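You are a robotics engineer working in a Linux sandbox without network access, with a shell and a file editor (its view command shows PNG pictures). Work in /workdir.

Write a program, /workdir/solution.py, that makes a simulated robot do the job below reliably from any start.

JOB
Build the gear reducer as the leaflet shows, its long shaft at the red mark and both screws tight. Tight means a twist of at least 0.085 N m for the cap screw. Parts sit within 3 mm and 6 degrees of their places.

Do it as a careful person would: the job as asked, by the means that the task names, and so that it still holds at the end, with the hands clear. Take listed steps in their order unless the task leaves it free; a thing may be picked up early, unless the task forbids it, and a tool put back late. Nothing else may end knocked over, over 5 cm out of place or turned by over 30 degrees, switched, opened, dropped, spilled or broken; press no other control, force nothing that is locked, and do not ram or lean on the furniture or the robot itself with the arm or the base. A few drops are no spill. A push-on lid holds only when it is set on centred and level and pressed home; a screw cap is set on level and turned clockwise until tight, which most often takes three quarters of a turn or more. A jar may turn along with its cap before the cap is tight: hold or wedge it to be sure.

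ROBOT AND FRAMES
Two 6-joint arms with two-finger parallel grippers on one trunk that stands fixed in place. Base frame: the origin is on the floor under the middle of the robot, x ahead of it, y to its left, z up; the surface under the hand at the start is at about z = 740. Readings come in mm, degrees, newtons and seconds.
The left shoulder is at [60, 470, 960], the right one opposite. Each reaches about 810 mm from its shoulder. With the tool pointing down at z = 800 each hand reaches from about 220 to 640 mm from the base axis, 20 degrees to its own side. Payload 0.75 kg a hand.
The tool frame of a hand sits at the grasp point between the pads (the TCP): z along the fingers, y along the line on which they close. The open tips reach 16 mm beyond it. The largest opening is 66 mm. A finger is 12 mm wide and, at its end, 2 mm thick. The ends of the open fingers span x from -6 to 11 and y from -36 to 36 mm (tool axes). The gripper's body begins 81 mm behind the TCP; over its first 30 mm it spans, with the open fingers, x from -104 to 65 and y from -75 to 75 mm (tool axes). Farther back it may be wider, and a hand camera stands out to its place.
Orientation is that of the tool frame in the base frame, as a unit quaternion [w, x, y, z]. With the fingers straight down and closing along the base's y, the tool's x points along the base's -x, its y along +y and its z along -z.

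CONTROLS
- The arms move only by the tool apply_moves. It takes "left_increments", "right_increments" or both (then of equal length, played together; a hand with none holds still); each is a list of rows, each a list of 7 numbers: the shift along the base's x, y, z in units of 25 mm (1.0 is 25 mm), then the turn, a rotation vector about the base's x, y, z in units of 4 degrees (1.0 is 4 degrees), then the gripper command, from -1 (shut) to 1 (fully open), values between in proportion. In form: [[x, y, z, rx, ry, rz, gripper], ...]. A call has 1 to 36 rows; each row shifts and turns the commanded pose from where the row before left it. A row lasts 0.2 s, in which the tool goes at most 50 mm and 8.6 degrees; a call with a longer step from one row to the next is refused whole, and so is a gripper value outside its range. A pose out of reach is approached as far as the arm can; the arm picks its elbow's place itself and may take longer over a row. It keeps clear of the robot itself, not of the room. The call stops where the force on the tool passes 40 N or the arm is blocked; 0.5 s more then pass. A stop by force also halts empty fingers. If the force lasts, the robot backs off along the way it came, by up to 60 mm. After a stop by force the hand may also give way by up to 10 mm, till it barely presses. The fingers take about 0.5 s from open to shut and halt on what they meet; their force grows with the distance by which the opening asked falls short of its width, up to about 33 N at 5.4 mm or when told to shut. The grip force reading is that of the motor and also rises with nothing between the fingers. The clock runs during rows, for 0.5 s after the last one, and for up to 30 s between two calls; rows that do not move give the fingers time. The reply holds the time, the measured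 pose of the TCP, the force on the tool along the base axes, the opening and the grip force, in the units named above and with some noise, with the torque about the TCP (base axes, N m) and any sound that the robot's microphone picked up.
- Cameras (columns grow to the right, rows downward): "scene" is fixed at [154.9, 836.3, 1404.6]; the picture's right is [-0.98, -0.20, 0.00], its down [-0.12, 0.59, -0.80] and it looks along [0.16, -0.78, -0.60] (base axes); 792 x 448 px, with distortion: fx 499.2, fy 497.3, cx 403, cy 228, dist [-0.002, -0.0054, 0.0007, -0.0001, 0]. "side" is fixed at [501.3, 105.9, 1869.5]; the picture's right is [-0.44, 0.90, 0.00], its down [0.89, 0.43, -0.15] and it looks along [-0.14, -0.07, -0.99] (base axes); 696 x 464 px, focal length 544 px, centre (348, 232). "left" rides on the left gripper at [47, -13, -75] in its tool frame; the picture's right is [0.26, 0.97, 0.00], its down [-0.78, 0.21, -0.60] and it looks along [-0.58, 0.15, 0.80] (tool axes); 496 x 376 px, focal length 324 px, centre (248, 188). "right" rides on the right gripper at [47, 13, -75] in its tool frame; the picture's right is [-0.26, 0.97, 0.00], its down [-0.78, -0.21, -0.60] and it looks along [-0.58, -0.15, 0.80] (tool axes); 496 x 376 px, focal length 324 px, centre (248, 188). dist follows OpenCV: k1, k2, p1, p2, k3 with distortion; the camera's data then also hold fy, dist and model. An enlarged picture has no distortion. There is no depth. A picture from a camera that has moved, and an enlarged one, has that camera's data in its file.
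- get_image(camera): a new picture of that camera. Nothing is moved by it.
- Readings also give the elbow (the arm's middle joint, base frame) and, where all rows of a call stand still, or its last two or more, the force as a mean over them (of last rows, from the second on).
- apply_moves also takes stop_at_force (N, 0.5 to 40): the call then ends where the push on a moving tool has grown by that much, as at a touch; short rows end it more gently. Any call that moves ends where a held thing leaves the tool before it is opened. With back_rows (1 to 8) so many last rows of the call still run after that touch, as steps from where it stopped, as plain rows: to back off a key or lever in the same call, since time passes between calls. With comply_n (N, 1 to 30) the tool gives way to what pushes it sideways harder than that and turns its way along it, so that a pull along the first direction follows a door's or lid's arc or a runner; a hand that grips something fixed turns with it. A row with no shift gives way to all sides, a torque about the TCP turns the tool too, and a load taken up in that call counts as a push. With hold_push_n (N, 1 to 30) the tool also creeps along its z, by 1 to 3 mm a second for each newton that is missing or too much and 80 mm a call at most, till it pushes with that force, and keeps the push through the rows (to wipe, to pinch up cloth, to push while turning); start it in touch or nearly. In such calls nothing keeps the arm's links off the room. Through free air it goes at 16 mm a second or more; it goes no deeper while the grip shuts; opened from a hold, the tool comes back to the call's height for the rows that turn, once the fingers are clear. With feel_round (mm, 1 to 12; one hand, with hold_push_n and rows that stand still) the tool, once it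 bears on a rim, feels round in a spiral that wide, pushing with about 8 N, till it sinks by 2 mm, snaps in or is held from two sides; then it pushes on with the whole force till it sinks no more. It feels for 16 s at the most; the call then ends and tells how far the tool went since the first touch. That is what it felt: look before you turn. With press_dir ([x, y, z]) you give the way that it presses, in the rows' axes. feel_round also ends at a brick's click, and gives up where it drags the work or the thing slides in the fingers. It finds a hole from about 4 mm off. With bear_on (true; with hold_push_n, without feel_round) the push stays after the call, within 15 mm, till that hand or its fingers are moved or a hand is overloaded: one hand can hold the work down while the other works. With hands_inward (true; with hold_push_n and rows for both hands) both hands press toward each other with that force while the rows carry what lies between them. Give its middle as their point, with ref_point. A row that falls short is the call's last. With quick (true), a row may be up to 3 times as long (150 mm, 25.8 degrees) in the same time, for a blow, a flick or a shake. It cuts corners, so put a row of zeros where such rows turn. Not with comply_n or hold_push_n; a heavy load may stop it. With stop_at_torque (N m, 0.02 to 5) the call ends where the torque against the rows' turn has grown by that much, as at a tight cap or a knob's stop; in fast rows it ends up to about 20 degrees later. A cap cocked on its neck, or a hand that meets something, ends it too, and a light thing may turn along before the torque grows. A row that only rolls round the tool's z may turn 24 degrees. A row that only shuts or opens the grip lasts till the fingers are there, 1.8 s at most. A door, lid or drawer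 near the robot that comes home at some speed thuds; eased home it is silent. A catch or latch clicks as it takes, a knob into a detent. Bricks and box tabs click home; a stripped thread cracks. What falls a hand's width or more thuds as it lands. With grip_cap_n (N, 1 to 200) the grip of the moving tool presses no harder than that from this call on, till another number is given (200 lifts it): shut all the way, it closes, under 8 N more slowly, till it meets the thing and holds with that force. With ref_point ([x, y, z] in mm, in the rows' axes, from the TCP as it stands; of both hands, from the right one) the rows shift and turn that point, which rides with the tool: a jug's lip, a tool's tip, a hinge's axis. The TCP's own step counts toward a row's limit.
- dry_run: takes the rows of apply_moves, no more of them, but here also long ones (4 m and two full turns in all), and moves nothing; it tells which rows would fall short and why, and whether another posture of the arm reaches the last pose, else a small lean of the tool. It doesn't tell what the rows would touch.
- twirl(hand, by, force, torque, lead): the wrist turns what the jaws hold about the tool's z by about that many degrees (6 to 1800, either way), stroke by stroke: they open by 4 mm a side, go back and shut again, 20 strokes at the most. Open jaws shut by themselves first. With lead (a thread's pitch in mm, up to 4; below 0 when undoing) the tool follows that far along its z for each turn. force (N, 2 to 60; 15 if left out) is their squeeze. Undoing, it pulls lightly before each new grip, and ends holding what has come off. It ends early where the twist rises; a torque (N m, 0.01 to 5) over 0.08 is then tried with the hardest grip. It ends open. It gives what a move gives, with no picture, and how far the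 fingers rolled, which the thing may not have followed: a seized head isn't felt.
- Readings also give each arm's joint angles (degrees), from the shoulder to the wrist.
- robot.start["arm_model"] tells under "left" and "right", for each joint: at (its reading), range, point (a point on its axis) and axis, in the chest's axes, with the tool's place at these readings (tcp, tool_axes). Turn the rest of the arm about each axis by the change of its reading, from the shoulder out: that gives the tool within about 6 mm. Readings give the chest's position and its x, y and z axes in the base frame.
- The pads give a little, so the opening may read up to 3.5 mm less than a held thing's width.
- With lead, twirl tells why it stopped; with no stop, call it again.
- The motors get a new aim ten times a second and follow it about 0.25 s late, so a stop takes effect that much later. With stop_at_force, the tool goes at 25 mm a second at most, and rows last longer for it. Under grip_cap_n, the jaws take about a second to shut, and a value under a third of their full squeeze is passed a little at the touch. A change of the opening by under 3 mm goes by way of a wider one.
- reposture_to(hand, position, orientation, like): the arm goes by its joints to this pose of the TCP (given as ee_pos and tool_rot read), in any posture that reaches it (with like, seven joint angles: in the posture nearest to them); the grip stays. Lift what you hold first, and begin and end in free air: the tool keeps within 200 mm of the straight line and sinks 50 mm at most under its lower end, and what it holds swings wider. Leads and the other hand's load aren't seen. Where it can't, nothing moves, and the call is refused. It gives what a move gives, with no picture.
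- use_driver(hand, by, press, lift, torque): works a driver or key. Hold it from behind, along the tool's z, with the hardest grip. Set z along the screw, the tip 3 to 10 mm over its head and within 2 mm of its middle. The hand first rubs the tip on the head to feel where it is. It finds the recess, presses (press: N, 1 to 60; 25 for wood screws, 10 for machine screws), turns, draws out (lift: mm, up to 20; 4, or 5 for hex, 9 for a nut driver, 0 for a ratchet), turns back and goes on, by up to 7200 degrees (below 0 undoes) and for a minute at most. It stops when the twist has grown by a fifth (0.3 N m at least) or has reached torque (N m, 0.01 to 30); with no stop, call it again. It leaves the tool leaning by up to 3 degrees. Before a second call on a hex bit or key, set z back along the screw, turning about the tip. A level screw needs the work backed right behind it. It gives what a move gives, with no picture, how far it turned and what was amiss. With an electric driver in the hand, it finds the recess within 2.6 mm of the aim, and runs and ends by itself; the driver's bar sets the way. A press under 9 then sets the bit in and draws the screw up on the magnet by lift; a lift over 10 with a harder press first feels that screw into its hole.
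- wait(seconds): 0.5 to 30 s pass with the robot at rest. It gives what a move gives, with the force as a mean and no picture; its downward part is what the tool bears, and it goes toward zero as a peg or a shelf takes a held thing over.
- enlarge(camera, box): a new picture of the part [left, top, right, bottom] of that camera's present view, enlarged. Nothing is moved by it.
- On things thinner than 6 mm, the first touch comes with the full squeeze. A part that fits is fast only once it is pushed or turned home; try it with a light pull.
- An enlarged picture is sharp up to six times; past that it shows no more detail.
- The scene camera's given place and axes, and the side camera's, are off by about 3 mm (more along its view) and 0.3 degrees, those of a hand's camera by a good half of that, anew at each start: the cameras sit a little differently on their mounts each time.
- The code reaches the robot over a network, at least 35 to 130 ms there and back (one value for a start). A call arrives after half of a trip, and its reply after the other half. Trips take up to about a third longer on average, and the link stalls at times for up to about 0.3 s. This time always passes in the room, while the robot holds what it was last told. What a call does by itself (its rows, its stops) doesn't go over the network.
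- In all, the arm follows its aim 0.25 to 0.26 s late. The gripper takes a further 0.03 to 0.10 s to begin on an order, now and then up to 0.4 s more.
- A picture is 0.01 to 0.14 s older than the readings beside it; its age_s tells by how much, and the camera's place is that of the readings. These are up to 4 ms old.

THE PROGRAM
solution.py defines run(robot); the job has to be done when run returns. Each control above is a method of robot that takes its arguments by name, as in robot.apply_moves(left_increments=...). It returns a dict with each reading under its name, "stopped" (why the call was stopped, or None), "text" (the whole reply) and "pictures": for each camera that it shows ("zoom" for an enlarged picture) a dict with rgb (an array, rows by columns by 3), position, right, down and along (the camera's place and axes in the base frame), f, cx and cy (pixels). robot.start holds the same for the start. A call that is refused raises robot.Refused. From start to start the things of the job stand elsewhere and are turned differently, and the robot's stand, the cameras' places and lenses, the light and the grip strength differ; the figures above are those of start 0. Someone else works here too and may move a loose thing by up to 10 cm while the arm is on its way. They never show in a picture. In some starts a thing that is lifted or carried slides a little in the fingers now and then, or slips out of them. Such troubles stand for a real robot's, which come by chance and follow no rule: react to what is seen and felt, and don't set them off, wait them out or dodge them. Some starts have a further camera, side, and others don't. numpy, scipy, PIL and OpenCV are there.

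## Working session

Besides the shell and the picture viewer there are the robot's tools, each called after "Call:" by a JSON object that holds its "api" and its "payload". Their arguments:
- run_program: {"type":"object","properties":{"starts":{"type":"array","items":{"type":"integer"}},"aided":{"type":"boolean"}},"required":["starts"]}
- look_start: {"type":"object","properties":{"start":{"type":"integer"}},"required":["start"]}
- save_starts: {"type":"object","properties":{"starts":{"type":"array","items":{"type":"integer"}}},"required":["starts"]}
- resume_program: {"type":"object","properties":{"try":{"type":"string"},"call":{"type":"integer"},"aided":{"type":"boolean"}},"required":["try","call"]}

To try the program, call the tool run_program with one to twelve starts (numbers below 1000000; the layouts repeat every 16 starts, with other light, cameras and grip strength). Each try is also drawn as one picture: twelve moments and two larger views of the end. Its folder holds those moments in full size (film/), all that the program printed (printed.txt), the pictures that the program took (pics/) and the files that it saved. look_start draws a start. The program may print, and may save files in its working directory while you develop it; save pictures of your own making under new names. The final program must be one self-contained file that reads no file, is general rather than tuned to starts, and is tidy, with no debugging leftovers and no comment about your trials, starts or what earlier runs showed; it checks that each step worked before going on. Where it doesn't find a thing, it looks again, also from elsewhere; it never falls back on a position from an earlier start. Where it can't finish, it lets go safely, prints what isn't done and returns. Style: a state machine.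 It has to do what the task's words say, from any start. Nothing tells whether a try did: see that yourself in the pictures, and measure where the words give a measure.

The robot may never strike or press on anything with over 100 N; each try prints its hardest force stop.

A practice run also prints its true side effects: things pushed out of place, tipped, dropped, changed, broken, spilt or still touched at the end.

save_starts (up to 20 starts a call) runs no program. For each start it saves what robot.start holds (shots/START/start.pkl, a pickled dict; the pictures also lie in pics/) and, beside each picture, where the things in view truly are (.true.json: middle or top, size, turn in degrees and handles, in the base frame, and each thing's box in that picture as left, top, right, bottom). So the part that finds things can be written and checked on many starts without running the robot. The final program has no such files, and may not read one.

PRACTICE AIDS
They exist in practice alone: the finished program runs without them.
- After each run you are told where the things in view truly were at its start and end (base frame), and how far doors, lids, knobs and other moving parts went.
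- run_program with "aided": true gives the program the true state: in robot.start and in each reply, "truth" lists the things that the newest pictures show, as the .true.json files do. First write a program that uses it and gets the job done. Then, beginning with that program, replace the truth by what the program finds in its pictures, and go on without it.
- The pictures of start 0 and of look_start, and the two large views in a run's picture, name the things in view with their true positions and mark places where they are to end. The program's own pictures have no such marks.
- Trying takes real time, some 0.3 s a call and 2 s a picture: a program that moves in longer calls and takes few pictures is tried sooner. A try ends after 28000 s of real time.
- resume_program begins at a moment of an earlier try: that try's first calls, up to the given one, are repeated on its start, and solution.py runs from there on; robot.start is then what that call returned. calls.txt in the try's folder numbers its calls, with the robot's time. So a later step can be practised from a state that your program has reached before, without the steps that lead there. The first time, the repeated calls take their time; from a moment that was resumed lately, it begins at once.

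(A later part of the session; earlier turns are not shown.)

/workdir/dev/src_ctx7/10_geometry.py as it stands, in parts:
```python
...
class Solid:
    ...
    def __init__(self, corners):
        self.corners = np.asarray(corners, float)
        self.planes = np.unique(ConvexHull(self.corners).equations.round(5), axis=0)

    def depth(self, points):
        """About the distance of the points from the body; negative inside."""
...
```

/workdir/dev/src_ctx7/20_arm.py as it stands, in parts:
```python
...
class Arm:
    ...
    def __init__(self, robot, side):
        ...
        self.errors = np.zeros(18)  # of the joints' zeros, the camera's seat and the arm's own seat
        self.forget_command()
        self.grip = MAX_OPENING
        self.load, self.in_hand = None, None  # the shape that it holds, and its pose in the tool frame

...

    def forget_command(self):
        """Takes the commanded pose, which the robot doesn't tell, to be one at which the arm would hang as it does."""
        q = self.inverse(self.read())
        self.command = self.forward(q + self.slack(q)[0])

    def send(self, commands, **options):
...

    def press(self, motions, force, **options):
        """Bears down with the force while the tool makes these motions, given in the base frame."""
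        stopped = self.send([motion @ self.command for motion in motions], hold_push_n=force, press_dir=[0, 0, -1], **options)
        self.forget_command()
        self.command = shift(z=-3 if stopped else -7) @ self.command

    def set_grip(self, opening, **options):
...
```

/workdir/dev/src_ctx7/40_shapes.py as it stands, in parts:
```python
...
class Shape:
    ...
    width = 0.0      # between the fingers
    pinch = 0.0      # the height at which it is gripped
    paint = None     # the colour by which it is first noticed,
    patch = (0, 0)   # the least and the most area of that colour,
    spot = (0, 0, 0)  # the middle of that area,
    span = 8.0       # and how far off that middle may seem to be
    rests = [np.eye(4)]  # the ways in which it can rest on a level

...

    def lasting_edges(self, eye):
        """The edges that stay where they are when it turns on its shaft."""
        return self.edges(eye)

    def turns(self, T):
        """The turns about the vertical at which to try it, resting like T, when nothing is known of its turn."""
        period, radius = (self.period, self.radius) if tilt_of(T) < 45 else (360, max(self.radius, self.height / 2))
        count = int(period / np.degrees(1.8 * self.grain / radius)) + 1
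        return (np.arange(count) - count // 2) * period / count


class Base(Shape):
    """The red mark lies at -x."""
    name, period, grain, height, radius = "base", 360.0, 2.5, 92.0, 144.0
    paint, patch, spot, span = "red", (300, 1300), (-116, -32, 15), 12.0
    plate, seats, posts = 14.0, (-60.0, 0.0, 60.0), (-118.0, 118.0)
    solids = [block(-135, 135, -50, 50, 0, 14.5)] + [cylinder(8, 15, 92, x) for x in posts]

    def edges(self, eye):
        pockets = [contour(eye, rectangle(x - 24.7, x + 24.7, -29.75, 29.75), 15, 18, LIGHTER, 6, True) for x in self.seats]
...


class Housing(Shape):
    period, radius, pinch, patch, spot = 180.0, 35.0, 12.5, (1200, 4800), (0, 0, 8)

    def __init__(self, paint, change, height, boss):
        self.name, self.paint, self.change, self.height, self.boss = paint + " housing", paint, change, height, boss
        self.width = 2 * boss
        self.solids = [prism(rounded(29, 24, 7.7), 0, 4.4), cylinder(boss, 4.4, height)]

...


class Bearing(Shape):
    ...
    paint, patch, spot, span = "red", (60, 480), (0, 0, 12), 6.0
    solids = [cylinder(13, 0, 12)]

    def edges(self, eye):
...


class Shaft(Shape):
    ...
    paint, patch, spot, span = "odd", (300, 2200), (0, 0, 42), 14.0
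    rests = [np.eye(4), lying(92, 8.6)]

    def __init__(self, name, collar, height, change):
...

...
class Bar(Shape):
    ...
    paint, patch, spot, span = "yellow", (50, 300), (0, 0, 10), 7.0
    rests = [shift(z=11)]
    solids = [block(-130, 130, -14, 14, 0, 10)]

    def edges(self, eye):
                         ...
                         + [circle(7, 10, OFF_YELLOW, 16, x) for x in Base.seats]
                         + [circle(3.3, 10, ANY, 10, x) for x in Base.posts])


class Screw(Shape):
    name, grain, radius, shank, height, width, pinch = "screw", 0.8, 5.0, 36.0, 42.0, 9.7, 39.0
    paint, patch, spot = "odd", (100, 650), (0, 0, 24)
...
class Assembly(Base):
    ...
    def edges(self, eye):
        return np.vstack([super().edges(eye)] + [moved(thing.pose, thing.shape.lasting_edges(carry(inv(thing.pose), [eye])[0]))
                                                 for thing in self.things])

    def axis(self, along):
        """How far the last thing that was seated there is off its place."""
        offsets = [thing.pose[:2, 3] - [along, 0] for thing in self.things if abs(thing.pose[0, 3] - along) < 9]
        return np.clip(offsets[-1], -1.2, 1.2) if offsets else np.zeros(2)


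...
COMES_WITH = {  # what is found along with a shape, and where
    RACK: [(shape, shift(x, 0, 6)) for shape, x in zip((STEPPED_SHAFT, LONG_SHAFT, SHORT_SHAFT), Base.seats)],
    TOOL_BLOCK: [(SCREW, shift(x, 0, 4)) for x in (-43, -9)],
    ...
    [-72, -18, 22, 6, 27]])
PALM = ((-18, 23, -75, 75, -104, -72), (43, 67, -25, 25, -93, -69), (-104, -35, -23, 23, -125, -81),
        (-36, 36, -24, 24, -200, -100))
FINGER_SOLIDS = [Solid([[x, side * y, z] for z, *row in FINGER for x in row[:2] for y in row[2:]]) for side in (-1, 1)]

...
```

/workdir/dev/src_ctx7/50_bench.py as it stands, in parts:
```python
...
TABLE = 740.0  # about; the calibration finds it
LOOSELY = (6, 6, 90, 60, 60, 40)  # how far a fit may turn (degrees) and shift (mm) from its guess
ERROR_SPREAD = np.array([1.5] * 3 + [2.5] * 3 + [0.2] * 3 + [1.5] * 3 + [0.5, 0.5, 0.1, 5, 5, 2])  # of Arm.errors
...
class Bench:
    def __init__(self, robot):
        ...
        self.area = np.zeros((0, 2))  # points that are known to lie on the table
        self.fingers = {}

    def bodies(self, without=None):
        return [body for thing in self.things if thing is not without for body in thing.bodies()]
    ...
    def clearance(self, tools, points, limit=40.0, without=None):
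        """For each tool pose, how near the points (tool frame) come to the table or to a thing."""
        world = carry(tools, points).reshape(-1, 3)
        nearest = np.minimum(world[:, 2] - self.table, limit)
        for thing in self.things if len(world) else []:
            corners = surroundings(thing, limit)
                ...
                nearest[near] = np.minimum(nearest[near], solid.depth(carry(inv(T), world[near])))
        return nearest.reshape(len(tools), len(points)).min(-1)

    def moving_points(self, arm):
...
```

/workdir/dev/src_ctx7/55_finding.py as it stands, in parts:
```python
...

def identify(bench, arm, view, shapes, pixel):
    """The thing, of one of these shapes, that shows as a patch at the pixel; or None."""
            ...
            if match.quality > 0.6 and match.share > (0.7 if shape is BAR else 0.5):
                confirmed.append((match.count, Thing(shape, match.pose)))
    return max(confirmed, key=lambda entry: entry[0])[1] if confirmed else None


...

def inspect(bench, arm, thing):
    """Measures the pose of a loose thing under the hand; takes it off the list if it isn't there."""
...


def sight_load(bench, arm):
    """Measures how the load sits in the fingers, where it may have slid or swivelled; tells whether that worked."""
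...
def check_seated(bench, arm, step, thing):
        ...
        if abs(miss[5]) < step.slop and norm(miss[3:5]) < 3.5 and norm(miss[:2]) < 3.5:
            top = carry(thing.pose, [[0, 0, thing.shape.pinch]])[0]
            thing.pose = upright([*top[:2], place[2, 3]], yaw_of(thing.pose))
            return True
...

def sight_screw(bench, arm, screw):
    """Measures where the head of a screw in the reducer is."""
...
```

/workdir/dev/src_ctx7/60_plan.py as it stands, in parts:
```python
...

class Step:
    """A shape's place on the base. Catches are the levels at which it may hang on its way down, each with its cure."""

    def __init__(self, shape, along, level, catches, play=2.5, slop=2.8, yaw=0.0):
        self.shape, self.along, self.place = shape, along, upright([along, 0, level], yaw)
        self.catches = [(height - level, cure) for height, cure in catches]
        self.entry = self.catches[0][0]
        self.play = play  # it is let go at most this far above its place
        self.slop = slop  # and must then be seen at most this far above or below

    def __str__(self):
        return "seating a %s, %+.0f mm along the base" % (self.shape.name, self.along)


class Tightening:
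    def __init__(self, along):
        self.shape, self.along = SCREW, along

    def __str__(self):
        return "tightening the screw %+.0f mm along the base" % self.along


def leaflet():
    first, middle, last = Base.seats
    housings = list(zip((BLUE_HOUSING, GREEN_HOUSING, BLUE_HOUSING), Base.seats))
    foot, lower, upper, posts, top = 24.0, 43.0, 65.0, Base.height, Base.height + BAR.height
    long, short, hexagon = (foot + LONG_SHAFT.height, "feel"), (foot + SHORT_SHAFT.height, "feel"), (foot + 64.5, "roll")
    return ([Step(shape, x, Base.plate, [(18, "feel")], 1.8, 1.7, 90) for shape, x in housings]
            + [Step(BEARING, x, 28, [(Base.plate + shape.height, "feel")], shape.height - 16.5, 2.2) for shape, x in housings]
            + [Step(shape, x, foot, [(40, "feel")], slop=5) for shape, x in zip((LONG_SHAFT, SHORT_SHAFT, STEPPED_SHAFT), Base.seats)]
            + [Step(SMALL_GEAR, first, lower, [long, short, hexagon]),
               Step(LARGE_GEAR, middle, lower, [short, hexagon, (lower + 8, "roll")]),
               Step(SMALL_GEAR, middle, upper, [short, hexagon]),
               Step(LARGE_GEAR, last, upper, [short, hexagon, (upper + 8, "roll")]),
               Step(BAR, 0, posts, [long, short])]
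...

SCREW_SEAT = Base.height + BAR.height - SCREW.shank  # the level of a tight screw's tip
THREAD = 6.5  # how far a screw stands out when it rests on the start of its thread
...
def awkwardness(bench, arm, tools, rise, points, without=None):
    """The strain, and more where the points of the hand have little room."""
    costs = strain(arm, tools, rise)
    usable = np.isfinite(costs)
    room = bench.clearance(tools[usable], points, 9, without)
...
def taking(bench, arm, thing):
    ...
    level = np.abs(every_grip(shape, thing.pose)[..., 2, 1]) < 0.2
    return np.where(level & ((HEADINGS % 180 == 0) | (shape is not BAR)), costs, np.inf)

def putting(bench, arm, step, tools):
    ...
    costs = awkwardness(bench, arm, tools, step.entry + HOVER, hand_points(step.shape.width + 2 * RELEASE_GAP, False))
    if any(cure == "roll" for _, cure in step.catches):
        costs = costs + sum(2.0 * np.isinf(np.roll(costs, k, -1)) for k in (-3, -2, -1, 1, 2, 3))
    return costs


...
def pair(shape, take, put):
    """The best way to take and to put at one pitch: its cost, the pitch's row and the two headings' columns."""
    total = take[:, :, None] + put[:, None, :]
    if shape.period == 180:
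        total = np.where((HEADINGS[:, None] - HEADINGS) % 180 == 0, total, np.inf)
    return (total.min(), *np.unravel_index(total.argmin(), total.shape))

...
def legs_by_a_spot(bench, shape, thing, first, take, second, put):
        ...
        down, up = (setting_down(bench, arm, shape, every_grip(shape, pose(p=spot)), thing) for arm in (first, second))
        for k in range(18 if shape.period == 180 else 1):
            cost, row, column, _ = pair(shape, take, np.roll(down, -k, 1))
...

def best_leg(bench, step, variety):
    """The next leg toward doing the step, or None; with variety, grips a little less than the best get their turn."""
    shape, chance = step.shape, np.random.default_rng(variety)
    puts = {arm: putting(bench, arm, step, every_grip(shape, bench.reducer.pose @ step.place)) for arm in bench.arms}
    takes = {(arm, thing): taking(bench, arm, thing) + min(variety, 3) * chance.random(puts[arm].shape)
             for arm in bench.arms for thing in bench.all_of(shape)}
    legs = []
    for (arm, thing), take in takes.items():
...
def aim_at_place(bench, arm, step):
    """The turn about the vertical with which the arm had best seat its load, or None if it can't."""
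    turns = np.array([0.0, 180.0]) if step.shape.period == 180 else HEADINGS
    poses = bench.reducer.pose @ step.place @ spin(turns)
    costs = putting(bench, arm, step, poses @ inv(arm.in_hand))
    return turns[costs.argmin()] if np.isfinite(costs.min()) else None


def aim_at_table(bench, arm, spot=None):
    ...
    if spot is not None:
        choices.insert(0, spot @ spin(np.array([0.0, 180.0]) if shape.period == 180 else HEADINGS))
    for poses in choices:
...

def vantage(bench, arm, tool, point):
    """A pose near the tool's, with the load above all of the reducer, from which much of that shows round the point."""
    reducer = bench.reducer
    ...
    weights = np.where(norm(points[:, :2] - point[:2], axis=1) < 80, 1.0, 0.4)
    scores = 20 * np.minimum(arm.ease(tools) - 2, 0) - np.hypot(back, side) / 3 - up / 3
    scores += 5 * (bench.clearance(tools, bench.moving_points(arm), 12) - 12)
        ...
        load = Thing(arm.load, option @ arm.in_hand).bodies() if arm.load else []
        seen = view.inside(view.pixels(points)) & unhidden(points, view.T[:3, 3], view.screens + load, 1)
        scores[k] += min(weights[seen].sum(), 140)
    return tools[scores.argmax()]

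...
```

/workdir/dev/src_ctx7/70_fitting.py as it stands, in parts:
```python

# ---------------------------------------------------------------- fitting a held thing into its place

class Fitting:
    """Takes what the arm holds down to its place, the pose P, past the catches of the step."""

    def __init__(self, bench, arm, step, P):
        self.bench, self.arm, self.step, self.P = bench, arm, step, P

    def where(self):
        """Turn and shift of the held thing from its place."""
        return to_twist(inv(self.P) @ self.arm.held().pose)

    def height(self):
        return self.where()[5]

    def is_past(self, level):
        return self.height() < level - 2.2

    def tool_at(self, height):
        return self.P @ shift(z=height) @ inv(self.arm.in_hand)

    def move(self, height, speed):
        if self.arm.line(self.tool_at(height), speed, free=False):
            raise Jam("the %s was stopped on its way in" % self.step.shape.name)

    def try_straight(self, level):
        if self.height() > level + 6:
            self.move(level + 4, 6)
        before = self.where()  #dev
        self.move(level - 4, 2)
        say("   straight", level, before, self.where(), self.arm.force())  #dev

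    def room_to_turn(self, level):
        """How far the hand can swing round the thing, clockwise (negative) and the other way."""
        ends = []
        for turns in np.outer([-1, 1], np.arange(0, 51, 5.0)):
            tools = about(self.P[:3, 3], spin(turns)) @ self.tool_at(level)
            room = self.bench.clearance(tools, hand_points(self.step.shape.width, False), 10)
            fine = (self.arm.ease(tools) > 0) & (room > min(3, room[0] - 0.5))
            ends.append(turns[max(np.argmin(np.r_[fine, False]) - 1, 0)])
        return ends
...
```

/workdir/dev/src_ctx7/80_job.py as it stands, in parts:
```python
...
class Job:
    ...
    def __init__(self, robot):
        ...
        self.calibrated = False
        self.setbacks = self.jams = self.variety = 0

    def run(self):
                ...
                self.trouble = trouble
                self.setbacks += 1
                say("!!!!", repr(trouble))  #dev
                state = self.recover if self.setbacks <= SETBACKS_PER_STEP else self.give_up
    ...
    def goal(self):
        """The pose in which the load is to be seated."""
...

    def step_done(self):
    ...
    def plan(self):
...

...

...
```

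View /tmp/a.png

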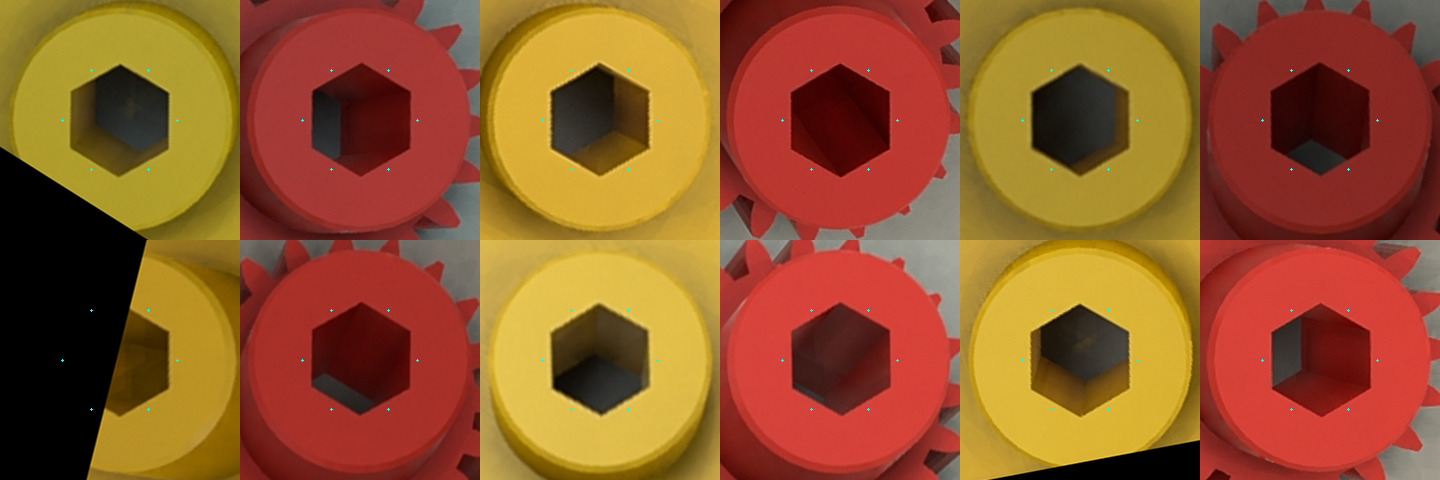

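```bash
cd /workdir; python3 - <<'E'
import re
def sub(f,a,b,n=1):
    s=open(f).read(); assert s.count(a)>=1,(f,a); assert n==0 or s.count(a)==n,(f,a,s.count(a)); open(f,'w').write(s.replace(a,b))
# ---- geometry
f='src/10_geometry.py'
sub(f,'''        self.planes = np.unique(ConvexHull(self.corners).equations.round(5), axis=0)
''','''        self.planes = np.unique(ConvexHull(self.corners).equations.round(5), axis=0)
        self.spine = np.linspace(*([*self.corners.mean(0)[:2], z] for z in np.sort(self.corners[:, 2])[[0, -1]]), 3)
''')
# ---- arm
f='src/20_arm.py'
sub(f,'''    def press(self, motions, force, **options):
        """Bears down with the force while the tool makes these motions, given in the base frame."""
        stopped = self.send([motion @ self.command for motion in motions], hold_push_n=force, press_dir=[0, 0, -1], **options)
        self.forget_command()
        self.command = shift(z=-3 if stopped else -7) @ self.command
''','''    def press(self, motions, force):
        """Bears down with the force while the tool makes these motions, given in the base frame."""
        if not self.send([motion @ self.command for motion in motions], hold_push_n=force, press_dir=[0, 0, -1]):
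            self.command[2, 3] = self.hanging_command()[2, 3] - 7
''')
sub(f,'''    def forget_command(self):
        """Takes the commanded pose, which the robot doesn't tell, to be one at which the arm would hang as it does."""
        q = self.inverse(self.read())
        self.command = self.forward(q + self.slack(q)[0])
''','''    def hanging_command(self):
        """A commanded pose, which the robot doesn't tell, at which the arm would hang as it does."""
        q = self.inverse(self.read())
        return self.forward(q + self.slack(q)[0])
''')
sub(f,'        self.forget_command()\n        self.grip','        self.command = self.hanging_command()\n        self.grip')
# ---- shapes
f='src/40_shapes.py'
sub(f,'''    pinch = 0.0      # the height at which it is gripped
''','''    pinch = 0.0      # the height at which it is gripped
    grips = 10       # the steps, in degrees, in which the hand may be turned round it
    fits = 10        # and those in which it may be turned in its place
    mouths = ()      # where other things go into it or over it
    bore = None      # a model that tells its turn, where its own edges leave that open
''')
sub(f,'''    solids = [block(-135, 135, -50, 50, 0, 14.5)] + [cylinder(8, 15, 92, x) for x in posts]
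''','''    solids = [block(-135, 135, -50, 50, 0, 14.5)] + [cylinder(8, 15, 92, x) for x in posts]
    mouths = [(x, 0, 18) for x in seats] + [(x, 0, 92) for x in posts]
''')
sub(f,'''    period, radius, pinch, patch, spot = 180.0, 35.0, 12.5, (1200, 4800), (0, 0, 8)
''','''    period, radius, pinch, fits, patch, spot = 180.0, 35.0, 12.5, 180, (1200, 4800), (0, 0, 8)
''')
sub(f,"        self.width = 2 * boss\n","        self.width, self.mouths = 2 * boss, [(0, 0, height)]\n")
sub(f,"    solids = [cylinder(13, 0, 12)]\n","    solids, mouths = [cylinder(13, 0, 12)], [(0, 0, 12)]\n")
sub(f,"    rests = [np.eye(4), lying(92, 8.6)]\n","    rests, mouths = [np.eye(4), lying(92, 8.6)], [(0, 0, 80)]\n")
sub(f,'''    def lasting_edges(self, eye):
        return np.zeros((0, 12))


class Gear(Shape):
    grain, height, disc, hub, width, pinch = 0.9, 22.0, 10.0, 14.0, 28.0, 16.5
''','''    def lasting_edges(self, eye):
        return np.zeros((0, 12))


class Bore(Shape):
    """The hexagonal hole in a gear's hub."""
    period, grain, radius = 60.0, 0.8, 7.0

    def edges(self, eye):
        return contour(eye, hexagon(12.3), Gear.height, Gear.height, LIGHTER, 1.0)


class Gear(Shape):
    grain, height, disc, hub, width, pinch, fits, bore = 0.9, 22.0, 10.0, 14.0, 28.0, 16.5, 60, Bore()
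''')
sub(f,'''    rests = [shift(z=11)]
    solids = [block(-130, 130, -14, 14, 0, 10)]
''','''    grips = fits = 180
    rests, mouths = [shift(z=11)], [(x, 0, 10) for x in Base.posts]
    solids = [block(-130, 130, -14, 14, 0, 10)]
''')
sub(f,'''                         + [circle(3.3, 10, ANY, 10, x) for x in Base.posts])
''','''                         + [circle(3.3, 10, ANY, 10, x) for x in Base.posts])

    def lasting_edges(self, eye):
        return np.zeros((0, 12))
''')
sub(f,'''        """The edges that stay where they are when it turns on its shaft."""''','''        """The edges that stay where they are once it is seated, even as shafts turn and lean."""''')
sub(f,'''        return np.vstack([super().edges(eye)] + [moved(thing.pose, thing.shape.lasting_edges(carry(inv(thing.pose), [eye])[0]))
                                                 for thing in self.things])

    def axis(self, along):
        """How far the last thing that was seated there is off its place."""
        offsets = [thing.pose[:2, 3] - [along, 0] for thing in self.things if abs(thing.pose[0, 3] - along) < 9]
        return np.clip(offsets[-1], -1.2, 1.2) if offsets else np.zeros(2)
''','''        seated = [moved(thing.pose, thing.shape.lasting_edges(carry(inv(thing.pose), [eye])[0])) for thing in self.things]
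        return np.vstack([super().edges(eye)] + seated + [flanks(eye, 8, 30, 88, ANY, 8, x) for x in self.posts])

    def mouth(self, along, level):
        """The mouth at that place that is nearest to the level, and the thing that it belongs to (None for the base)."""
        mouths = [(np.array(point, float), None) for point in self.mouths]
        mouths += [(carry(thing.pose, [point])[0], thing) for thing in self.things for point in thing.shape.mouths]
        return min(mouths, key=lambda mouth: abs(mouth[0][2] - level) + 1000 * (abs(mouth[0][0] - along) > 15))

    def partner(self, step):
        """The gear with which that of the step has to mesh, or None."""
        return next((thing for thing in self.things if step.shape is LARGE_GEAR and thing.shape is SMALL_GEAR
                     and abs(thing.pose[2, 3] - step.place[2, 3]) < 9), None)
''')
sub(f,"RACK: [(shape, shift(x, 0, 6))","RACK: [(shape, upright([x, 0, 6], 30))")
sub(f,'''PALM = ((-18, 23, -75, 75, -104, -72), (43, 67, -25, 25, -93, -69), (-104, -35, -23, 23, -125, -81),
        (-36, 36, -24, 24, -200, -100))
''','''PALM = np.array([(-18, 23, -75, 75, -104, -72), (43, 67, -25, 25, -93, -69), (-104, -35, -23, 23, -125, -81),
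                 (-36, 36, -24, 24, -200, -100)])  # boxes: the rail, the camera, the drive and the wrist
''')
# ---- bench
f='src/50_bench.py'
sub(f,'''LOOSELY =''','''PLATFORM = (180.0, 830.0)  # the front and the top of the robot's own stand
LOOSELY =''')
sub(f,'''        self.fingers = {}
''','''        self.fingers = {}
        self.mishaps = []  # tool poses at which something has gone wrong
''')
sub(f,'''        """For each tool pose, how near the points (tool frame) come to the table or to a thing."""
        world = carry(tools, points).reshape(-1, 3)
        nearest = np.minimum(world[:, 2] - self.table, limit)
''','''        """For each tool pose, how near the points (tool frame) and the palm come to the table or to a thing."""
        world = carry(tools, points).reshape(-1, 3)
        nearest = np.minimum(np.minimum(world[:, 2] - self.table, limit), (world[:, ::2] - PLATFORM).max(1))
''')
sub(f,'''        return nearest.reshape(len(tools), len(points)).min(-1)
''','''        spines = np.vstack([[0, 0, 0]] + [carry(T, solid.spine) for T, solid in self.bodies(without)])
        spines = carry(inv(tools), spines)[:, :, None]
        palm = np.maximum(PALM[:, ::2] - spines, spines - PALM[:, 1::2]).max(-1).min((1, 2)) - 6
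        return np.minimum(nearest.reshape(len(tools), len(points)).min(-1), palm)
''')
# ---- finding
f='src/55_finding.py'
sub(f,'''def identify(bench''','''def oriented(view, shape, T):
    """Of the poses that look like T by the shape's own edges, the one whose bore is turned as in the picture."""
    if shape.bore:
        match = fit(view, shape.bore, T @ spin(shape.bore.turns(T)), (0.1, 0.1, 90, 1, 1, 0.1), 1, pivot=shape.height)
        turns = np.arange(-90, 90, shape.period)
        if match.quality > 0.6:
            return T @ spin(turns[np.abs(wrap(turns - yaw_of(inv(T) @ match.pose), shape.bore.period)).argmin()])
    return T


def identify(bench''')
sub(f,"confirmed.append((match.count, Thing(shape, match.pose)))","confirmed.append((match.count, Thing(shape, oriented(close, shape, match.pose))))")
s=open(f).read()
a=s.index('def inspect(');b=s.index('def sight_load(')
s=s[:a]+'''def sight_loose(bench, arm, thing):
    """Measures the pose of a loose thing near where it is taken to be; tells whether it is there."""
    shape, old = thing.shape, thing.pose
    view, others = bench.look(arm, surroundings(thing, 14)), bench.bodies(thing)
    turns = shape.turns(old)
    guesses = about(middle_of(thing), spin(turns[(np.abs(turns) < 9.1) | (np.ptp(turns) < 60)])) @ old
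    for spread in ((1, 1, 90, 20, 20, 0.7), (3, 3, 90, 20, 20, 4)) if is_upright(old) else (LYING,):
        match = fit(view, shape, fit(view, shape, guesses, spread, 14, others).pose, spread, 0, others)
        if match.quality > 0.7:
            break
    T = match.pose
    level = min((old[2, 3], bench.support(T[:3, 3], thing)), key=lambda z: abs(z - T[2, 3]))
    if match.quality > 0.45 and abs(level - T[2, 3]) < 5 and tilt_of(T) < 6:
        eye = view.T[:3, 3]
        T = upright(eye + (T[:3, 3] - eye) * (level - eye[2]) / (T[2, 3] - eye[2]), yaw_of(T))
        match = fit(view, shape, T, (0.3, 0.3, 90, 20, 20, 1), 0, others, shape.pinch)
        T = upright([*carry(match.pose, [[0, 0, shape.pinch]])[0, :2], level], yaw_of(oriented(view, shape, match.pose)))
    say("  inspect", shape.name, match.quality, match.count, to_twist(inv(old) @ match.pose), yaw_of(T), show(shape.name, view, (shape, match.pose, others)), truth_near(bench, thing))  #dev
    if match.quality < 0.48 or match.count < 14:
        return False
    thing.pose = T
    return True


def inspect(bench, arm, thing):
    """Measures a loose thing under the hand, if need be from elsewhere; takes it off the list if it isn't there."""
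    if not any(sight_loose(bench, arm, thing) for _ in chain([None], other_views(bench, arm, middle_of(thing), 1))):
        bench.things.remove(thing)
        raise Lost(thing.shape, thing.pose[:3, 3], "isn't where it was")


'''+s[b:]
a=s.index('def sight_screw(')
s=s[:a]+'''def sight_part(bench, arm, thing):
    """Measures anew a thing in the reducer, which may have turned, leant over or, being a screw, sunk."""
    reducer, shape = bench.reducer, thing.shape
    guess = Thing(shape, reducer.pose @ thing.pose)
    points = surroundings(guess, 8)
    points[:, 2] = np.maximum(points[:, 2], points[:, 2].max() - 30)
    view = bench.look(arm, points)
    others = [(reducer.pose @ T, solid) for other in [Thing(BASE, np.eye(4))] + reducer.shape.things
              if other is not thing for T, solid in other.bodies()] + (arm.held().bodies() if arm.load else [])
    heights = np.array([-2.0, 0.0, 2.0]) if shape is SCREW else np.zeros(1)
    guesses = guess.pose @ spin(shape.turns(guess.pose) if shape.period < 180 else np.zeros(1))[:, None] @ shift(z=heights)
    spread = (0.5, 0.5, 5, 2, 2, 0.5 + heights[-1])
    match = fit(view, shape, guesses, spread, 3, others, shape.height)
    match = fit(view, shape, match.pose, spread, 0, others, shape.height)
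    T = inv(reducer.pose) @ match.pose
    say("   part", shape.name, match.quality, match.count, carry(T, [[0, 0, shape.height]])[0], yaw_of(T), "was", thing.pose[:2, 3], yaw_of(thing.pose), show("part", view, (shape, match.pose, others)))  #dev
    if match.quality > 0.55 and match.count > 14:
        level = max(T[2, 3], SCREW_SEAT - 1) if shape is SCREW else thing.pose[2, 3]
        thing.pose = upright([*carry(T, [[0, 0, shape.height]])[0, :2], level], yaw_of(T))
'''
s=s.replace("top = carry(thing.pose, [[0, 0, thing.shape.pinch]])[0]\n            thing.pose","top = carry(thing.pose, [[0, 0, thing.shape.height]])[0]\n            thing.pose")
open(f,'w').write(s)
# ---- plan
f='src/60_plan.py'
s=open(f).read()
a=s.index('class Step:');b=s.index('class Tightening')
s=s[:a]+'''class Step:
    """A shape's place on the base, and the catches at which it may hang on its way down.

    A catch is a level, the method of Fitting that gets past it, and the size of that method's steps."""

    def __init__(self, shape, along, level, catches, play=2.5, slop=2.8, yaw=0.0):
        self.shape, self.along, self.place = shape, along, upright([along, 0, level], yaw)
        self.catches = [(height - level, cure, size) for height, cure, size in catches]
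        self.entry = self.catches[0][0]
        self.play = play  # it is let go at most this far above its place
        self.slop = slop  # and must then be seen at most this far above or below

    def __str__(self):
        return "seating a %s, %+.0f mm along the base" % (self.shape.name, self.along)

    def mouths(self, assembly, height):
        """What it has to go into or over at that height above its place."""
        return [assembly.mouth(along, self.place[2, 3] + height) for along in (Base.seats if self.shape is BAR else [self.along])]

    def mates(self, assembly):
        """The seated things that it has to fit."""
        return [thing for _, thing in self.mouths(assembly, self.entry) + [(None, assembly.partner(self))] if thing]

    def pose(self, reducer):
        """The pose in which it is to be seated; a gear's bore has to match its shaft."""
        return reducer.pose @ self.place @ spin(yaw_of(self.mates(reducer.shape)[0].pose) if self.shape.bore else 0.0)

    def offset(self, reducer, height):
        """How far the mouths at that height lie off its place."""
        middle = np.mean([point for point, _ in self.mouths(reducer.shape, height)], 0)
        return reducer.pose[:2, :2] @ (middle[:2] - self.place[:2, 3])


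'''+s[b:]
a=s.index('    long, short, hexagon =');b=s.index('SCREW_SEAT =')
s=s[:a]+'''    long, short, flats = (foot + LONG_SHAFT.height, "seek", 2), (foot + SHORT_SHAFT.height, "seek", 2), (foot + 64.5, "swing", 8)
    return ([Step(shape, x, Base.plate, [(18, "seek", 0.8)], 1.8, 1.7, 90) for shape, x in housings]
            + [Step(BEARING, x, 28, [(Base.plate + shape.height, "seek", 0.8)], 3.0, 2.2) for shape, x in housings]
            + [Step(shape, x, foot, [(40, "seek", 1.5)], slop=5)
               for shape, x in zip((LONG_SHAFT, SHORT_SHAFT, STEPPED_SHAFT), Base.seats)]
            + [Step(SMALL_GEAR, first, lower, [long, short, flats]),
               Step(LARGE_GEAR, middle, lower, [short, flats, (lower + 9, "mesh", 2)]),
               Step(SMALL_GEAR, middle, upper, [short, flats]),
               Step(LARGE_GEAR, last, upper, [short, flats, (upper + 9, "mesh", 2)]),
               Step(BAR, 0, posts, [long, short])]
            + [Step(SCREW, x, SCREW_SEAT + THREAD, [(top, "seek", 1.2), (posts, "seek", 1.5)], slop=5) for x in Base.posts]
            + [Tightening(x) for x in Base.posts]
            + [Step(WHEEL, first, short[0], [(long[0] - 1, "swing", 35)])])


'''+s[b:]
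open(f,'w').write(s)
sub(f,'''    """The strain, and more where the points of the hand have little room."""
    costs = strain(arm, tools, rise)
''','''    """The strain, and more where the points of the hand have little room or something has gone wrong before."""
    costs = strain(arm, tools, rise)
    for mishap in bench.mishaps:
        apart = to_twist((inv(mishap) @ tools).reshape(-1, 4, 4)) / [20, 20, 30, 25, 25, 25]
        costs += 3 * np.exp(-(apart ** 2).sum(1)).reshape(costs.shape)
''')
sub(f,"return np.where(level & ((HEADINGS % 180 == 0) | (shape is not BAR)), costs, np.inf)","return np.where(level & ((HEADINGS % shape.grips == 0) | (not is_upright(thing.pose))), costs, np.inf)")
sub(f,'''    if any(cure == "roll" for _, cure in step.catches):
        costs = costs + sum(2.0 * np.isinf(np.roll(costs, k, -1)) for k in (-3, -2, -1, 1, 2, 3))
    return costs
''','''    swing = int(max(size for _, _, size in step.catches) // 8)
    return costs + sum(2.0 * np.isinf(np.roll(costs, k, -1)) for k in range(-swing, swing + 1))
''')
sub(f,'''    total = take[:, :, None] + put[:, None, :]
    if shape.period == 180:
        total = np.where((HEADINGS[:, None] - HEADINGS) % 180 == 0, total, np.inf)
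''','''    total = np.where((HEADINGS[:, None] - HEADINGS) % shape.fits == 0, take[:, :, None] + put[:, None, :], np.inf)
''')
sub(f,"for k in range(18 if shape.period == 180 else 1):","for k in np.flatnonzero(HEADINGS < shape.fits):")
sub(f,'''def best_leg(bench, step, variety):
    """The next leg toward doing the step, or None; with variety, grips a little less than the best get their turn."""
    shape, chance = step.shape, np.random.default_rng(variety)
    puts = {arm: putting(bench, arm, step, every_grip(shape, bench.reducer.pose @ step.place)) for arm in bench.arms}
    takes = {(arm, thing): taking(bench, arm, thing) + min(variety, 3) * chance.random(puts[arm].shape)
             for arm in bench.arms for thing in bench.all_of(shape)}
''','''def best_leg(bench, step):
    """The next leg toward doing the step, or None; a thing that lies loose on the base is taken first."""
    shape, footprint = step.shape, surroundings(bench.reducer, 0)
    things = [thing for thing in bench.all_of(shape) if outside(middle_of(thing), footprint) < 0] or bench.all_of(shape)
    puts = {arm: putting(bench, arm, step, every_grip(shape, step.pose(bench.reducer))) for arm in bench.arms}
    takes = {(arm, thing): taking(bench, arm, thing) for arm in bench.arms for thing in things}
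''')
sub(f,'''    turns = np.array([0.0, 180.0]) if step.shape.period == 180 else HEADINGS
    poses = bench.reducer.pose @ step.place @ spin(turns)
    costs = putting(bench, arm, step, poses @ inv(arm.in_hand))
    return turns[costs.argmin()] if np.isfinite(costs.min()) else None
''','''    costs = putting(bench, arm, step, step.pose(bench.reducer) @ spin(HEADINGS) @ inv(arm.in_hand))
    costs[HEADINGS % step.shape.fits > 0] = np.inf
    return HEADINGS[costs.argmin()] if np.isfinite(costs.min()) else None
''')
sub(f,"choices.insert(0, spot @ spin(np.array([0.0, 180.0]) if shape.period == 180 else HEADINGS))","choices.insert(0, spot @ spin(HEADINGS[HEADINGS % shape.fits == 0]))")
sub(f,'''def vantage(bench, arm, tool, point):
    """A pose near the tool's, with the load above all of the reducer, from which much of that shows round the point."""''','''def vantage(bench, arm, tool, point, mates=()):
    """A pose near the tool's, with the load above all of the reducer, from which the mates and much round the point show."""''')
sub(f,'''    scores = 20 * np''','''    tops = [carry(reducer.pose @ thing.pose, [[0, 0, thing.shape.height - down] for down in (0, 15)]) for thing in mates]
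    scores = 20 * np''')
sub(f,'''        seen = view.inside(view.pixels(points)) & unhidden(points, view.T[:3, 3], view.screens + load, 1)
        scores[k] += min(weights[seen].sum(), 140)
''','''        seen, *shown = (view.inside(view.pixels(some)) & unhidden(some, view.T[:3, 3], view.screens + load, margin)
                        for some, margin in [(points, 1)] + [(top, 7) for top in tops])
        scores[k] += min(weights[seen].sum(), 140) + 25 * np.sum(shown)
''')
# ---- job
f='src/80_job.py'
sub(f,"self.setbacks = self.jams = self.variety = 0","self.setbacks = self.jams = 0",2)
sub(f,'''        return self.reducer.pose @ shift(*self.reducer.shape.axis(self.step.along)) @ self.step.place @ spin(self.turn)
''','''        return self.step.pose(self.reducer) @ spin(self.turn)
''')
sub(f,"best_leg(self.bench, self.step, self.variety)","best_leg(self.bench, self.step)")
sub(f,'''        if shape.period < 180 and is_upright(before):
            leg.heading -= change[2]
            change[2] = 0
''','''        if is_upright(before):
            leg.heading -= change[2] - wrap(change[2], shape.grips)
            change[2] = wrap(change[2], shape.grips)
''')
sub(f,'''        arm.settle(shift(z=overhang(thing) + 8) @ tool, 2.5)
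''','''        above = shift(z=overhang(thing) + 8) @ tool
        if norm(above[:3, 3] - arm.tool()[:3, 3]) > 40:
            bench.travel(arm, shift(z=17) @ above)
        arm.settle(above, 2.5)
''')
sub(f,'''        return shift(z=self.step.entry + HOVER) @ self.goal() @ inv(self.arm.in_hand)
''','''        step = self.step
        return shift(*step.offset(self.reducer, step.entry), step.entry + HOVER) @ self.goal() @ inv(self.arm.in_hand)
''')
sub(f,'''        bench.travel(arm, vantage(bench, arm, self.hover(), self.entrance()))
        sight_load(bench, arm)
        if not sight_base(bench, arm, self.entrance(), wide=True):
            find_reducer(bench, arm)
''','''        mates = self.step.mates(self.reducer.shape)
        bench.travel(arm, vantage(bench, arm, self.hover(), self.entrance(), mates))
        sight_load(bench, arm)
        if not sight_base(bench, arm, self.entrance(), wide=True):
            find_reducer(bench, arm)
        for mate in mates:
            sight_part(bench, arm, mate)
''')
sub(f,"        self.variety += 1\n        self.setbacks += 1\n","        self.setbacks += 1\n")
sub(f,"sight_screw(bench, arm, screw)","sight_part(bench, arm, screw)",2)
sub(f,'''            arm.lift(40, 6)
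            self.variety += not isinstance(trouble, Lost)
''','''            arm.lift(40, 6)
''')
sub(f,'''            return self.find_base
        if not arm.load:
''','''            return self.find_base
        if not isinstance(trouble, Lost):
            self.bench.mishaps.append(arm.tool())
        if not arm.load:
''')
sub(f,'''        if not shape.width - 4.5 < arm.opening() < shape.width + 2:
''','''        if not shape.width - 4.5 < arm.opening() < shape.width + 2:
            bench.mishaps.append(tool)
''')
open('src/70_fitting.py','w').write('''

# ---------------------------------------------------------------- fitting a held thing into its place

DIPS = 12  # at one catch


class Fitting:
    """Takes what the arm holds down to its place, the pose P, past the catches of the step."""

    def __init__(self, bench, arm, step, P):
        self.bench, self.arm, self.step, self.P = bench, arm, step, P
        self.offset = step.offset(bench.reducer, step.entry)  # of the mouth that it goes for
        self.trim = np.zeros(2)  # what seeking has added to that

    def miss(self):
        """How far the held thing is from its place."""
        return self.arm.held().pose[:3, 3] - self.P[:3, 3]

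    def where(self): return np.r_[turn_of(self.arm.held().pose @ inv(self.P)), self.miss() - [*self.offset, 0]]  #dev
    def height(self):
        return self.miss()[2]

    def is_past(self, level):
        return self.height() < level - 2.2

    def tool_at(self, height):
        return shift(*(self.offset + self.trim), height) @ self.P @ inv(self.arm.in_hand)

    def move(self, height, speed):
        if self.arm.line(self.tool_at(height), speed, free=False):
            raise Jam("the %s was stopped on its way in" % self.step.shape.name)

    def dip(self, level, attempt=0):
        """Comes down on the catch from just above; tells whether the thing went past."""
        if attempt:
            self.move(level + 4.5, 4)
        if attempt % 3 == 2:
            sight_load(self.bench, self.arm)
        if self.height() > level + 6 or attempt:
            self.move(level + 3, 6)
        before = self.where()  #dev
        self.move(level - 4 - attempt / 5, 2)
        say("   dip", attempt, level, self.trim, before, self.where(), self.arm.force())  #dev
        return self.is_past(level)

    def seek(self, level, capture):
        """Dips at one spot after another, each time where the mouth most likely is."""
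        spots = capture * np.column_stack(grid(np.linspace(-3, 3, 25), np.linspace(-3, 3, 25)))
        chance, drifts = np.exp(-0.5 * (norm(spots, axis=1) / capture) ** 2), []
        for attempt in range(DIPS):
            if self.dip(level, attempt):
                return
            landed = self.miss()[:2] - self.offset
            drifts.append(landed - self.trim)
            chance *= 1 - 0.8 * np.exp(-(norm(spots - landed, axis=1) / capture) ** 2)
            self.trim = np.clip(spots[chance.argmax()] - np.sum(drifts[-4:], 0) / (len(drifts[-4:]) + 0.5), -7, 7)

    def room_to_turn(self, level):
        """How far the hand can swing round the thing, clockwise (negative) and the other way."""
        ends = []
        for turns in np.outer([-1, 1], np.arange(0, 76, 5.0)):
            tools = about(self.P[:3, 3], spin(turns)) @ self.tool_at(level)
            room = self.bench.clearance(tools, hand_points(self.step.shape.width, False), 10)
            fine = (self.arm.ease(tools) > 0) & (room > min(3, room[0] - 0.5))
            ends.append(turns[max(np.argmin(np.r_[fine, False]) - 1, 0)])
        return ends

    def swing(self, level, angle):
        """Turns the thing to and fro under a light push, farther each time, till it drops over the flats."""
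        if self.dip(level):
            return
        for attempt, wanted in enumerate(angle * np.array([1, -2, 4, -8, 8, -8])):
            turn = np.clip(wanted, *self.room_to_turn(level))
            self.arm.press(about(self.arm.held().pose[:3, 3], spin(np.linspace(0, turn, 5 + int(abs(turn) / 4)))), 3)
            self.P = self.P @ spin(yaw_of(inv(self.P) @ self.arm.held().pose))
            say("   swung", turn, self.where(), self.arm.reply["stopped"])  #dev
            if self.is_past(level):
                return
            if attempt:
                self.trim = 1.5 * unit(137.0 * attempt) * (attempt > 1)
                if self.dip(level, attempt):
                    return

    def mesh(self, level, angle):
        """Turns the gear, with its shaft, till its teeth stand over the gaps of its partner's."""
        reducer, shape = self.bench.reducer, self.step.shape
        partner = reducer.shape.partner(self.step)
        gap = shape.period / 2 - yaw_of(partner.pose) * shape.period / partner.shape.period
        gap += np.degrees(((inv(reducer.pose) @ self.arm.held().pose)[1, 3] - partner.pose[1, 3]) / shape.radius)
        meshing = self.P @ spin(wrap(gap - yaw_of(inv(reducer.pose) @ self.P), shape.period))
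        self.offset = self.miss()[:2] + 1.5 * reducer.pose[:2, 0]
        for attempt, turn in enumerate(angle * np.array([0, 1, -1, 2, -2, 0.5, -0.5, 1.5, -1.5, 0])):
            if attempt:
                self.move(level + 3, 4)
            self.P = meshing @ spin(turn)
            if self.dip(level, attempt):
                break
        self.offset = self.offset - 1.5 * reducer.pose[:2, 0]

    def push_home(self):
        stalls = 0
        while self.height() > self.step.play and stalls < 3:
            before = self.height()
            self.move(max(before - 9, -2.5), 4)
            say("   down", self.where(), self.arm.force())  #dev
            if self.height() > max(before - 1.5, self.step.play):
                stalls += 1
                if stalls == 2:
                    self.arm.press([np.eye(4)] * 4, 5)
                    say("   pushed", self.where(), self.arm.force())  #dev
                sight_load(self.bench, self.arm)

    def run(self):
        step = self.step
        self.arm.line(self.tool_at(step.entry + 5), 7)
        self.arm.settle(self.tool_at(step.entry + 2.5), 0.8)
        for level, cure, size in step.catches:
            if cure != "mesh":
                self.offset = step.offset(self.bench.reducer, level)
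            if not self.is_past(level):
                getattr(self, cure)(level, size)
            if not self.is_past(level):
                raise Jam("the %s hangs %.0f mm above its place" % (step.shape.name, self.height()))
        self.push_home()
''')
E
cat dev/stub.py dev/planall.py
```

```text
"""kinematic stub with an oracle for sight: catches crashes only"""
import sys,pickle,os,json,numpy as np,time
n=int(sys.argv[1]);ARGV=sys.argv;sys.argv=sys.argv[:1];__name__='stub'
exec(open('/workdir/dev/planall.py').read());world=layout(n%16)
for f in ['/workdir/src/15_dev.py']+ARGV[2:]: exec(open(f).read())
os.makedirs(f'/tmp/x_start{n}',exist_ok=True);os.chdir(f'/tmp/x_start{n}')
if not world.all_of(TOOL_BLOCK):
    P=upright([300,-500,740]);world.things+=[Thing(TOOL_BLOCK,P)]+[Thing(s,P@T) for s,T in COMES_WITH[TOOL_BLOCK]]
s0=pickle.load(open(f'/workdir/shots/{n%32}/start.pkl','rb'));rng=np.random.default_rng(n);P_FAIL=float(os.environ.get('FAIL',0))
class R:
    start=s0;Refused=EOFError
    def __init__(s): s.A={k:Arm(s,k) for k in('left','right')};s.T={k:a.read() for k,a in s.A.items()};s.o=dict(left=66,right=66);s.t=0;s.floor=None
    def rep(s,**k):
        r=dict(s0);r['t']=s.t;r['text']='t: 0'
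        for a,T in s.T.items():
            x,y,z,w=Rotation.from_matrix(T[:3,:3]).as_quat();r[a+'_tool_rot']=[w,x,y,z];r[a+'_ee_pos']=T[:3,3].tolist();r[a+'_opening']=s.o[a]
        r.update(k);return r
    def apply_moves(s,**k):
        for a,arm in s.A.items():
            for row in k.get(a+'_increments',[]):
                row=np.array(row);assert np.linalg.norm(row[:3])<=2 and np.linalg.norm(row[3:6])<=2.15*(3 if k.get('quick') else 1) and abs(row[6])<=1,row
                C=arm.command;arm.command=pose(Rotation.from_rotvec(row[3:6]*4,degrees=True).as_matrix()@C[:3,:3],C[:3,3]+25*row[:3]);s.o[a]=33*(row[6]+1) or JOB.step.shape.width-1;s.t+=.2
                q=arm.inverse(arm.command);q0=arm.inverse(s.T[a]);sag,f=arm.slack(q0);sag,f=arm.slack(q-sag);s.T[a]=arm.forward(np.clip(q0,q-sag-f,q-sag+f))
        s.t+=.6
        stopped='stub' if rng.random()<P_FAIL/5 or 'hold_push_n' in k else None
        if stopped:
            for a,arm in s.A.items():
                if a+'_increments' in k: arm.command=s.T[a]
        if rng.random()<P_FAIL/10 and JOB.arm.load:
            s.o[JOB.arm.side]=0;s.drop(JOB.arm.load)
        return s.rep(stopped=stopped)
    def drop(s,shape):
        spots,c=free_spots(JOB.bench,shape);world.things.append(Thing(shape,pose(p=spots[rng.integers(len(spots))])@shape.rests[-1]))
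    def get_image(s,camera):
        r=s.enlarge(camera,0);r['pictures'][camera]=r['pictures']['zoom'];return r
    def enlarge(s,camera,box):
        C=s.T[camera]@s.A[camera].mount;p=dict(s0['pictures'][camera]);p.update(position=C[:3,3],right=C[:3,0],down=C[:3,1],along=C[:3,2]);return s.rep(pictures={'zoom':p})
def fit(v,m,g,*a,**k):
    g=np.reshape(g,(-1,4,4))
    if m is BASE: return Match(world.reducer.pose,.9,99,.9,np.eye(6))
    if rng.random()<P_FAIL:
        if JOB.leg and m is JOB.leg.thing.shape and JOB.leg.thing in JOB.bench.things and len(world.all_of(m))<2: world.things.append(Thing(m,JOB.leg.thing.pose))
        return Match(g[0],.1,3,.1,np.eye(6))
    return Match(g[len(g)//2],.9,99,.9,np.eye(6))
def notice(bench,arm,missing):
    v=bench.look(arm)
    for t in list(world.things):
        s=BASE if t is world.reducer else t.shape
        if s in missing() and v.inside(v.pixels([t.pose[:3,3]]),20)[0]:
            register(bench,Thing(s,t.pose),missing())
            for o in list(world.things):
                if o is not world.reducer and (o is t or o.shape in [x for x,_ in COMES_WITH.get(s,[])]): world.things.remove(o)
if P_FAIL:
    real=Fitting.is_past;Fitting.is_past=lambda s,l:real(s,l) and rng.random()>.3
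robot=Counted(R());JOB=Job(robot);t0=time.time();dev_run(JOB);print('sim',robot.t,'calls',robot.calls,'cpu',time.time()-t0)
exec(open('/workdir/dev/sv.py').read())
say=lambda *a:None
names={'ball bearing':BEARING,'long shaft':LONG_SHAFT,'short shaft':SHORT_SHAFT,'stepped shaft':STEPPED_SHAFT,'small gear':SMALL_GEAR,'large gear':LARGE_GEAR,'bridge bar':BAR,'hand wheel':WHEEL}
BLOCKS={}
for o in pickle.load(open('/workdir/dev/det.pkl','rb')):
    if o[2]=='tool block' and o[5]>.55: BLOCKS[o[0]%16]=o[7]
def layout(n):
    b=Bench(FakeRobot(n));seen=[]
    for m in (n,n+16):
      for f in glob.glob(f'/workdir/shots/{m}/pics/*.true.json'):
        T=json.load(open(f));T=T['things'] if isinstance(T,dict) else T
        for t in T:
            if any(t['name']==k and norm(np.subtract(t['centre'],c))<12 for k,c in seen): continue
            seen.append((t['name'],t['centre']));P=upright([*t['centre'][:2],t['foot_top_z'][0]],t['yaw'])
            if t['name']=='reducer base': b.reducer.pose=P;b.things.append(b.reducer);continue
            s=names.get(t['name']) or (BLUE_HOUSING if t['size'][2]>21 else GREEN_HOUSING);b.things.append(Thing(s,P))
            if s is BAR: b.things.append(Thing(STICKS,P@shift(z=-12)))
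            if s is LONG_SHAFT: b.things.append(Thing(RACK,P@shift(z=-6)))
    if n in BLOCKS:
        P=upright([*BLOCKS[n][:2,3],740],yaw_of(BLOCKS[n]));b.things+=[Thing(TOOL_BLOCK,P)]+[Thing(s,P@T) for s,T in COMES_WITH[TOOL_BLOCK]]
    b.area=np.array([t.pose[:2,3] for t in b.things]);return b
if __name__=='__main__':
  for n in map(int,sys.argv[1:]):
    b=layout(n);t0=time.time();out=f'L{n} ({len(b.things)}) '
    for st in leaflet():
        if isinstance(st,Tightening):
            r=stroke_plan(b,carry(b.reducer.pose,[[st.along,0,105]])[0]);out+='| T '+(f'{r[0].side[0]} p{r[1]:.0f} {r[2]-r[3]:.0f}deg ' if r else 'NONE ');continue
        if not b.all_of(st.shape): out+='| ? ';continue
        out+='| '+st.shape.name.split()[-1][:3]+' '
        for k in range(3):
            leg=best_leg(b,st,0)
            if leg is None: out+='NONE ';b.things.remove(b.all_of(st.shape)[0]);break
            out+=f'{leg.arm.side[0]}{leg.pitch:.0f}:{leg.cost:.0f}'+('>' if leg.spot is not None else ' ')
            if leg.spot is None: b.things.remove(leg.thing);break
            leg.thing.pose=leg.spot
        b.reducer.shape.things.append(Thing(st.shape,st.place))
    print(out,f'{time.time()-t0:.0f}s',flush=True)
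```

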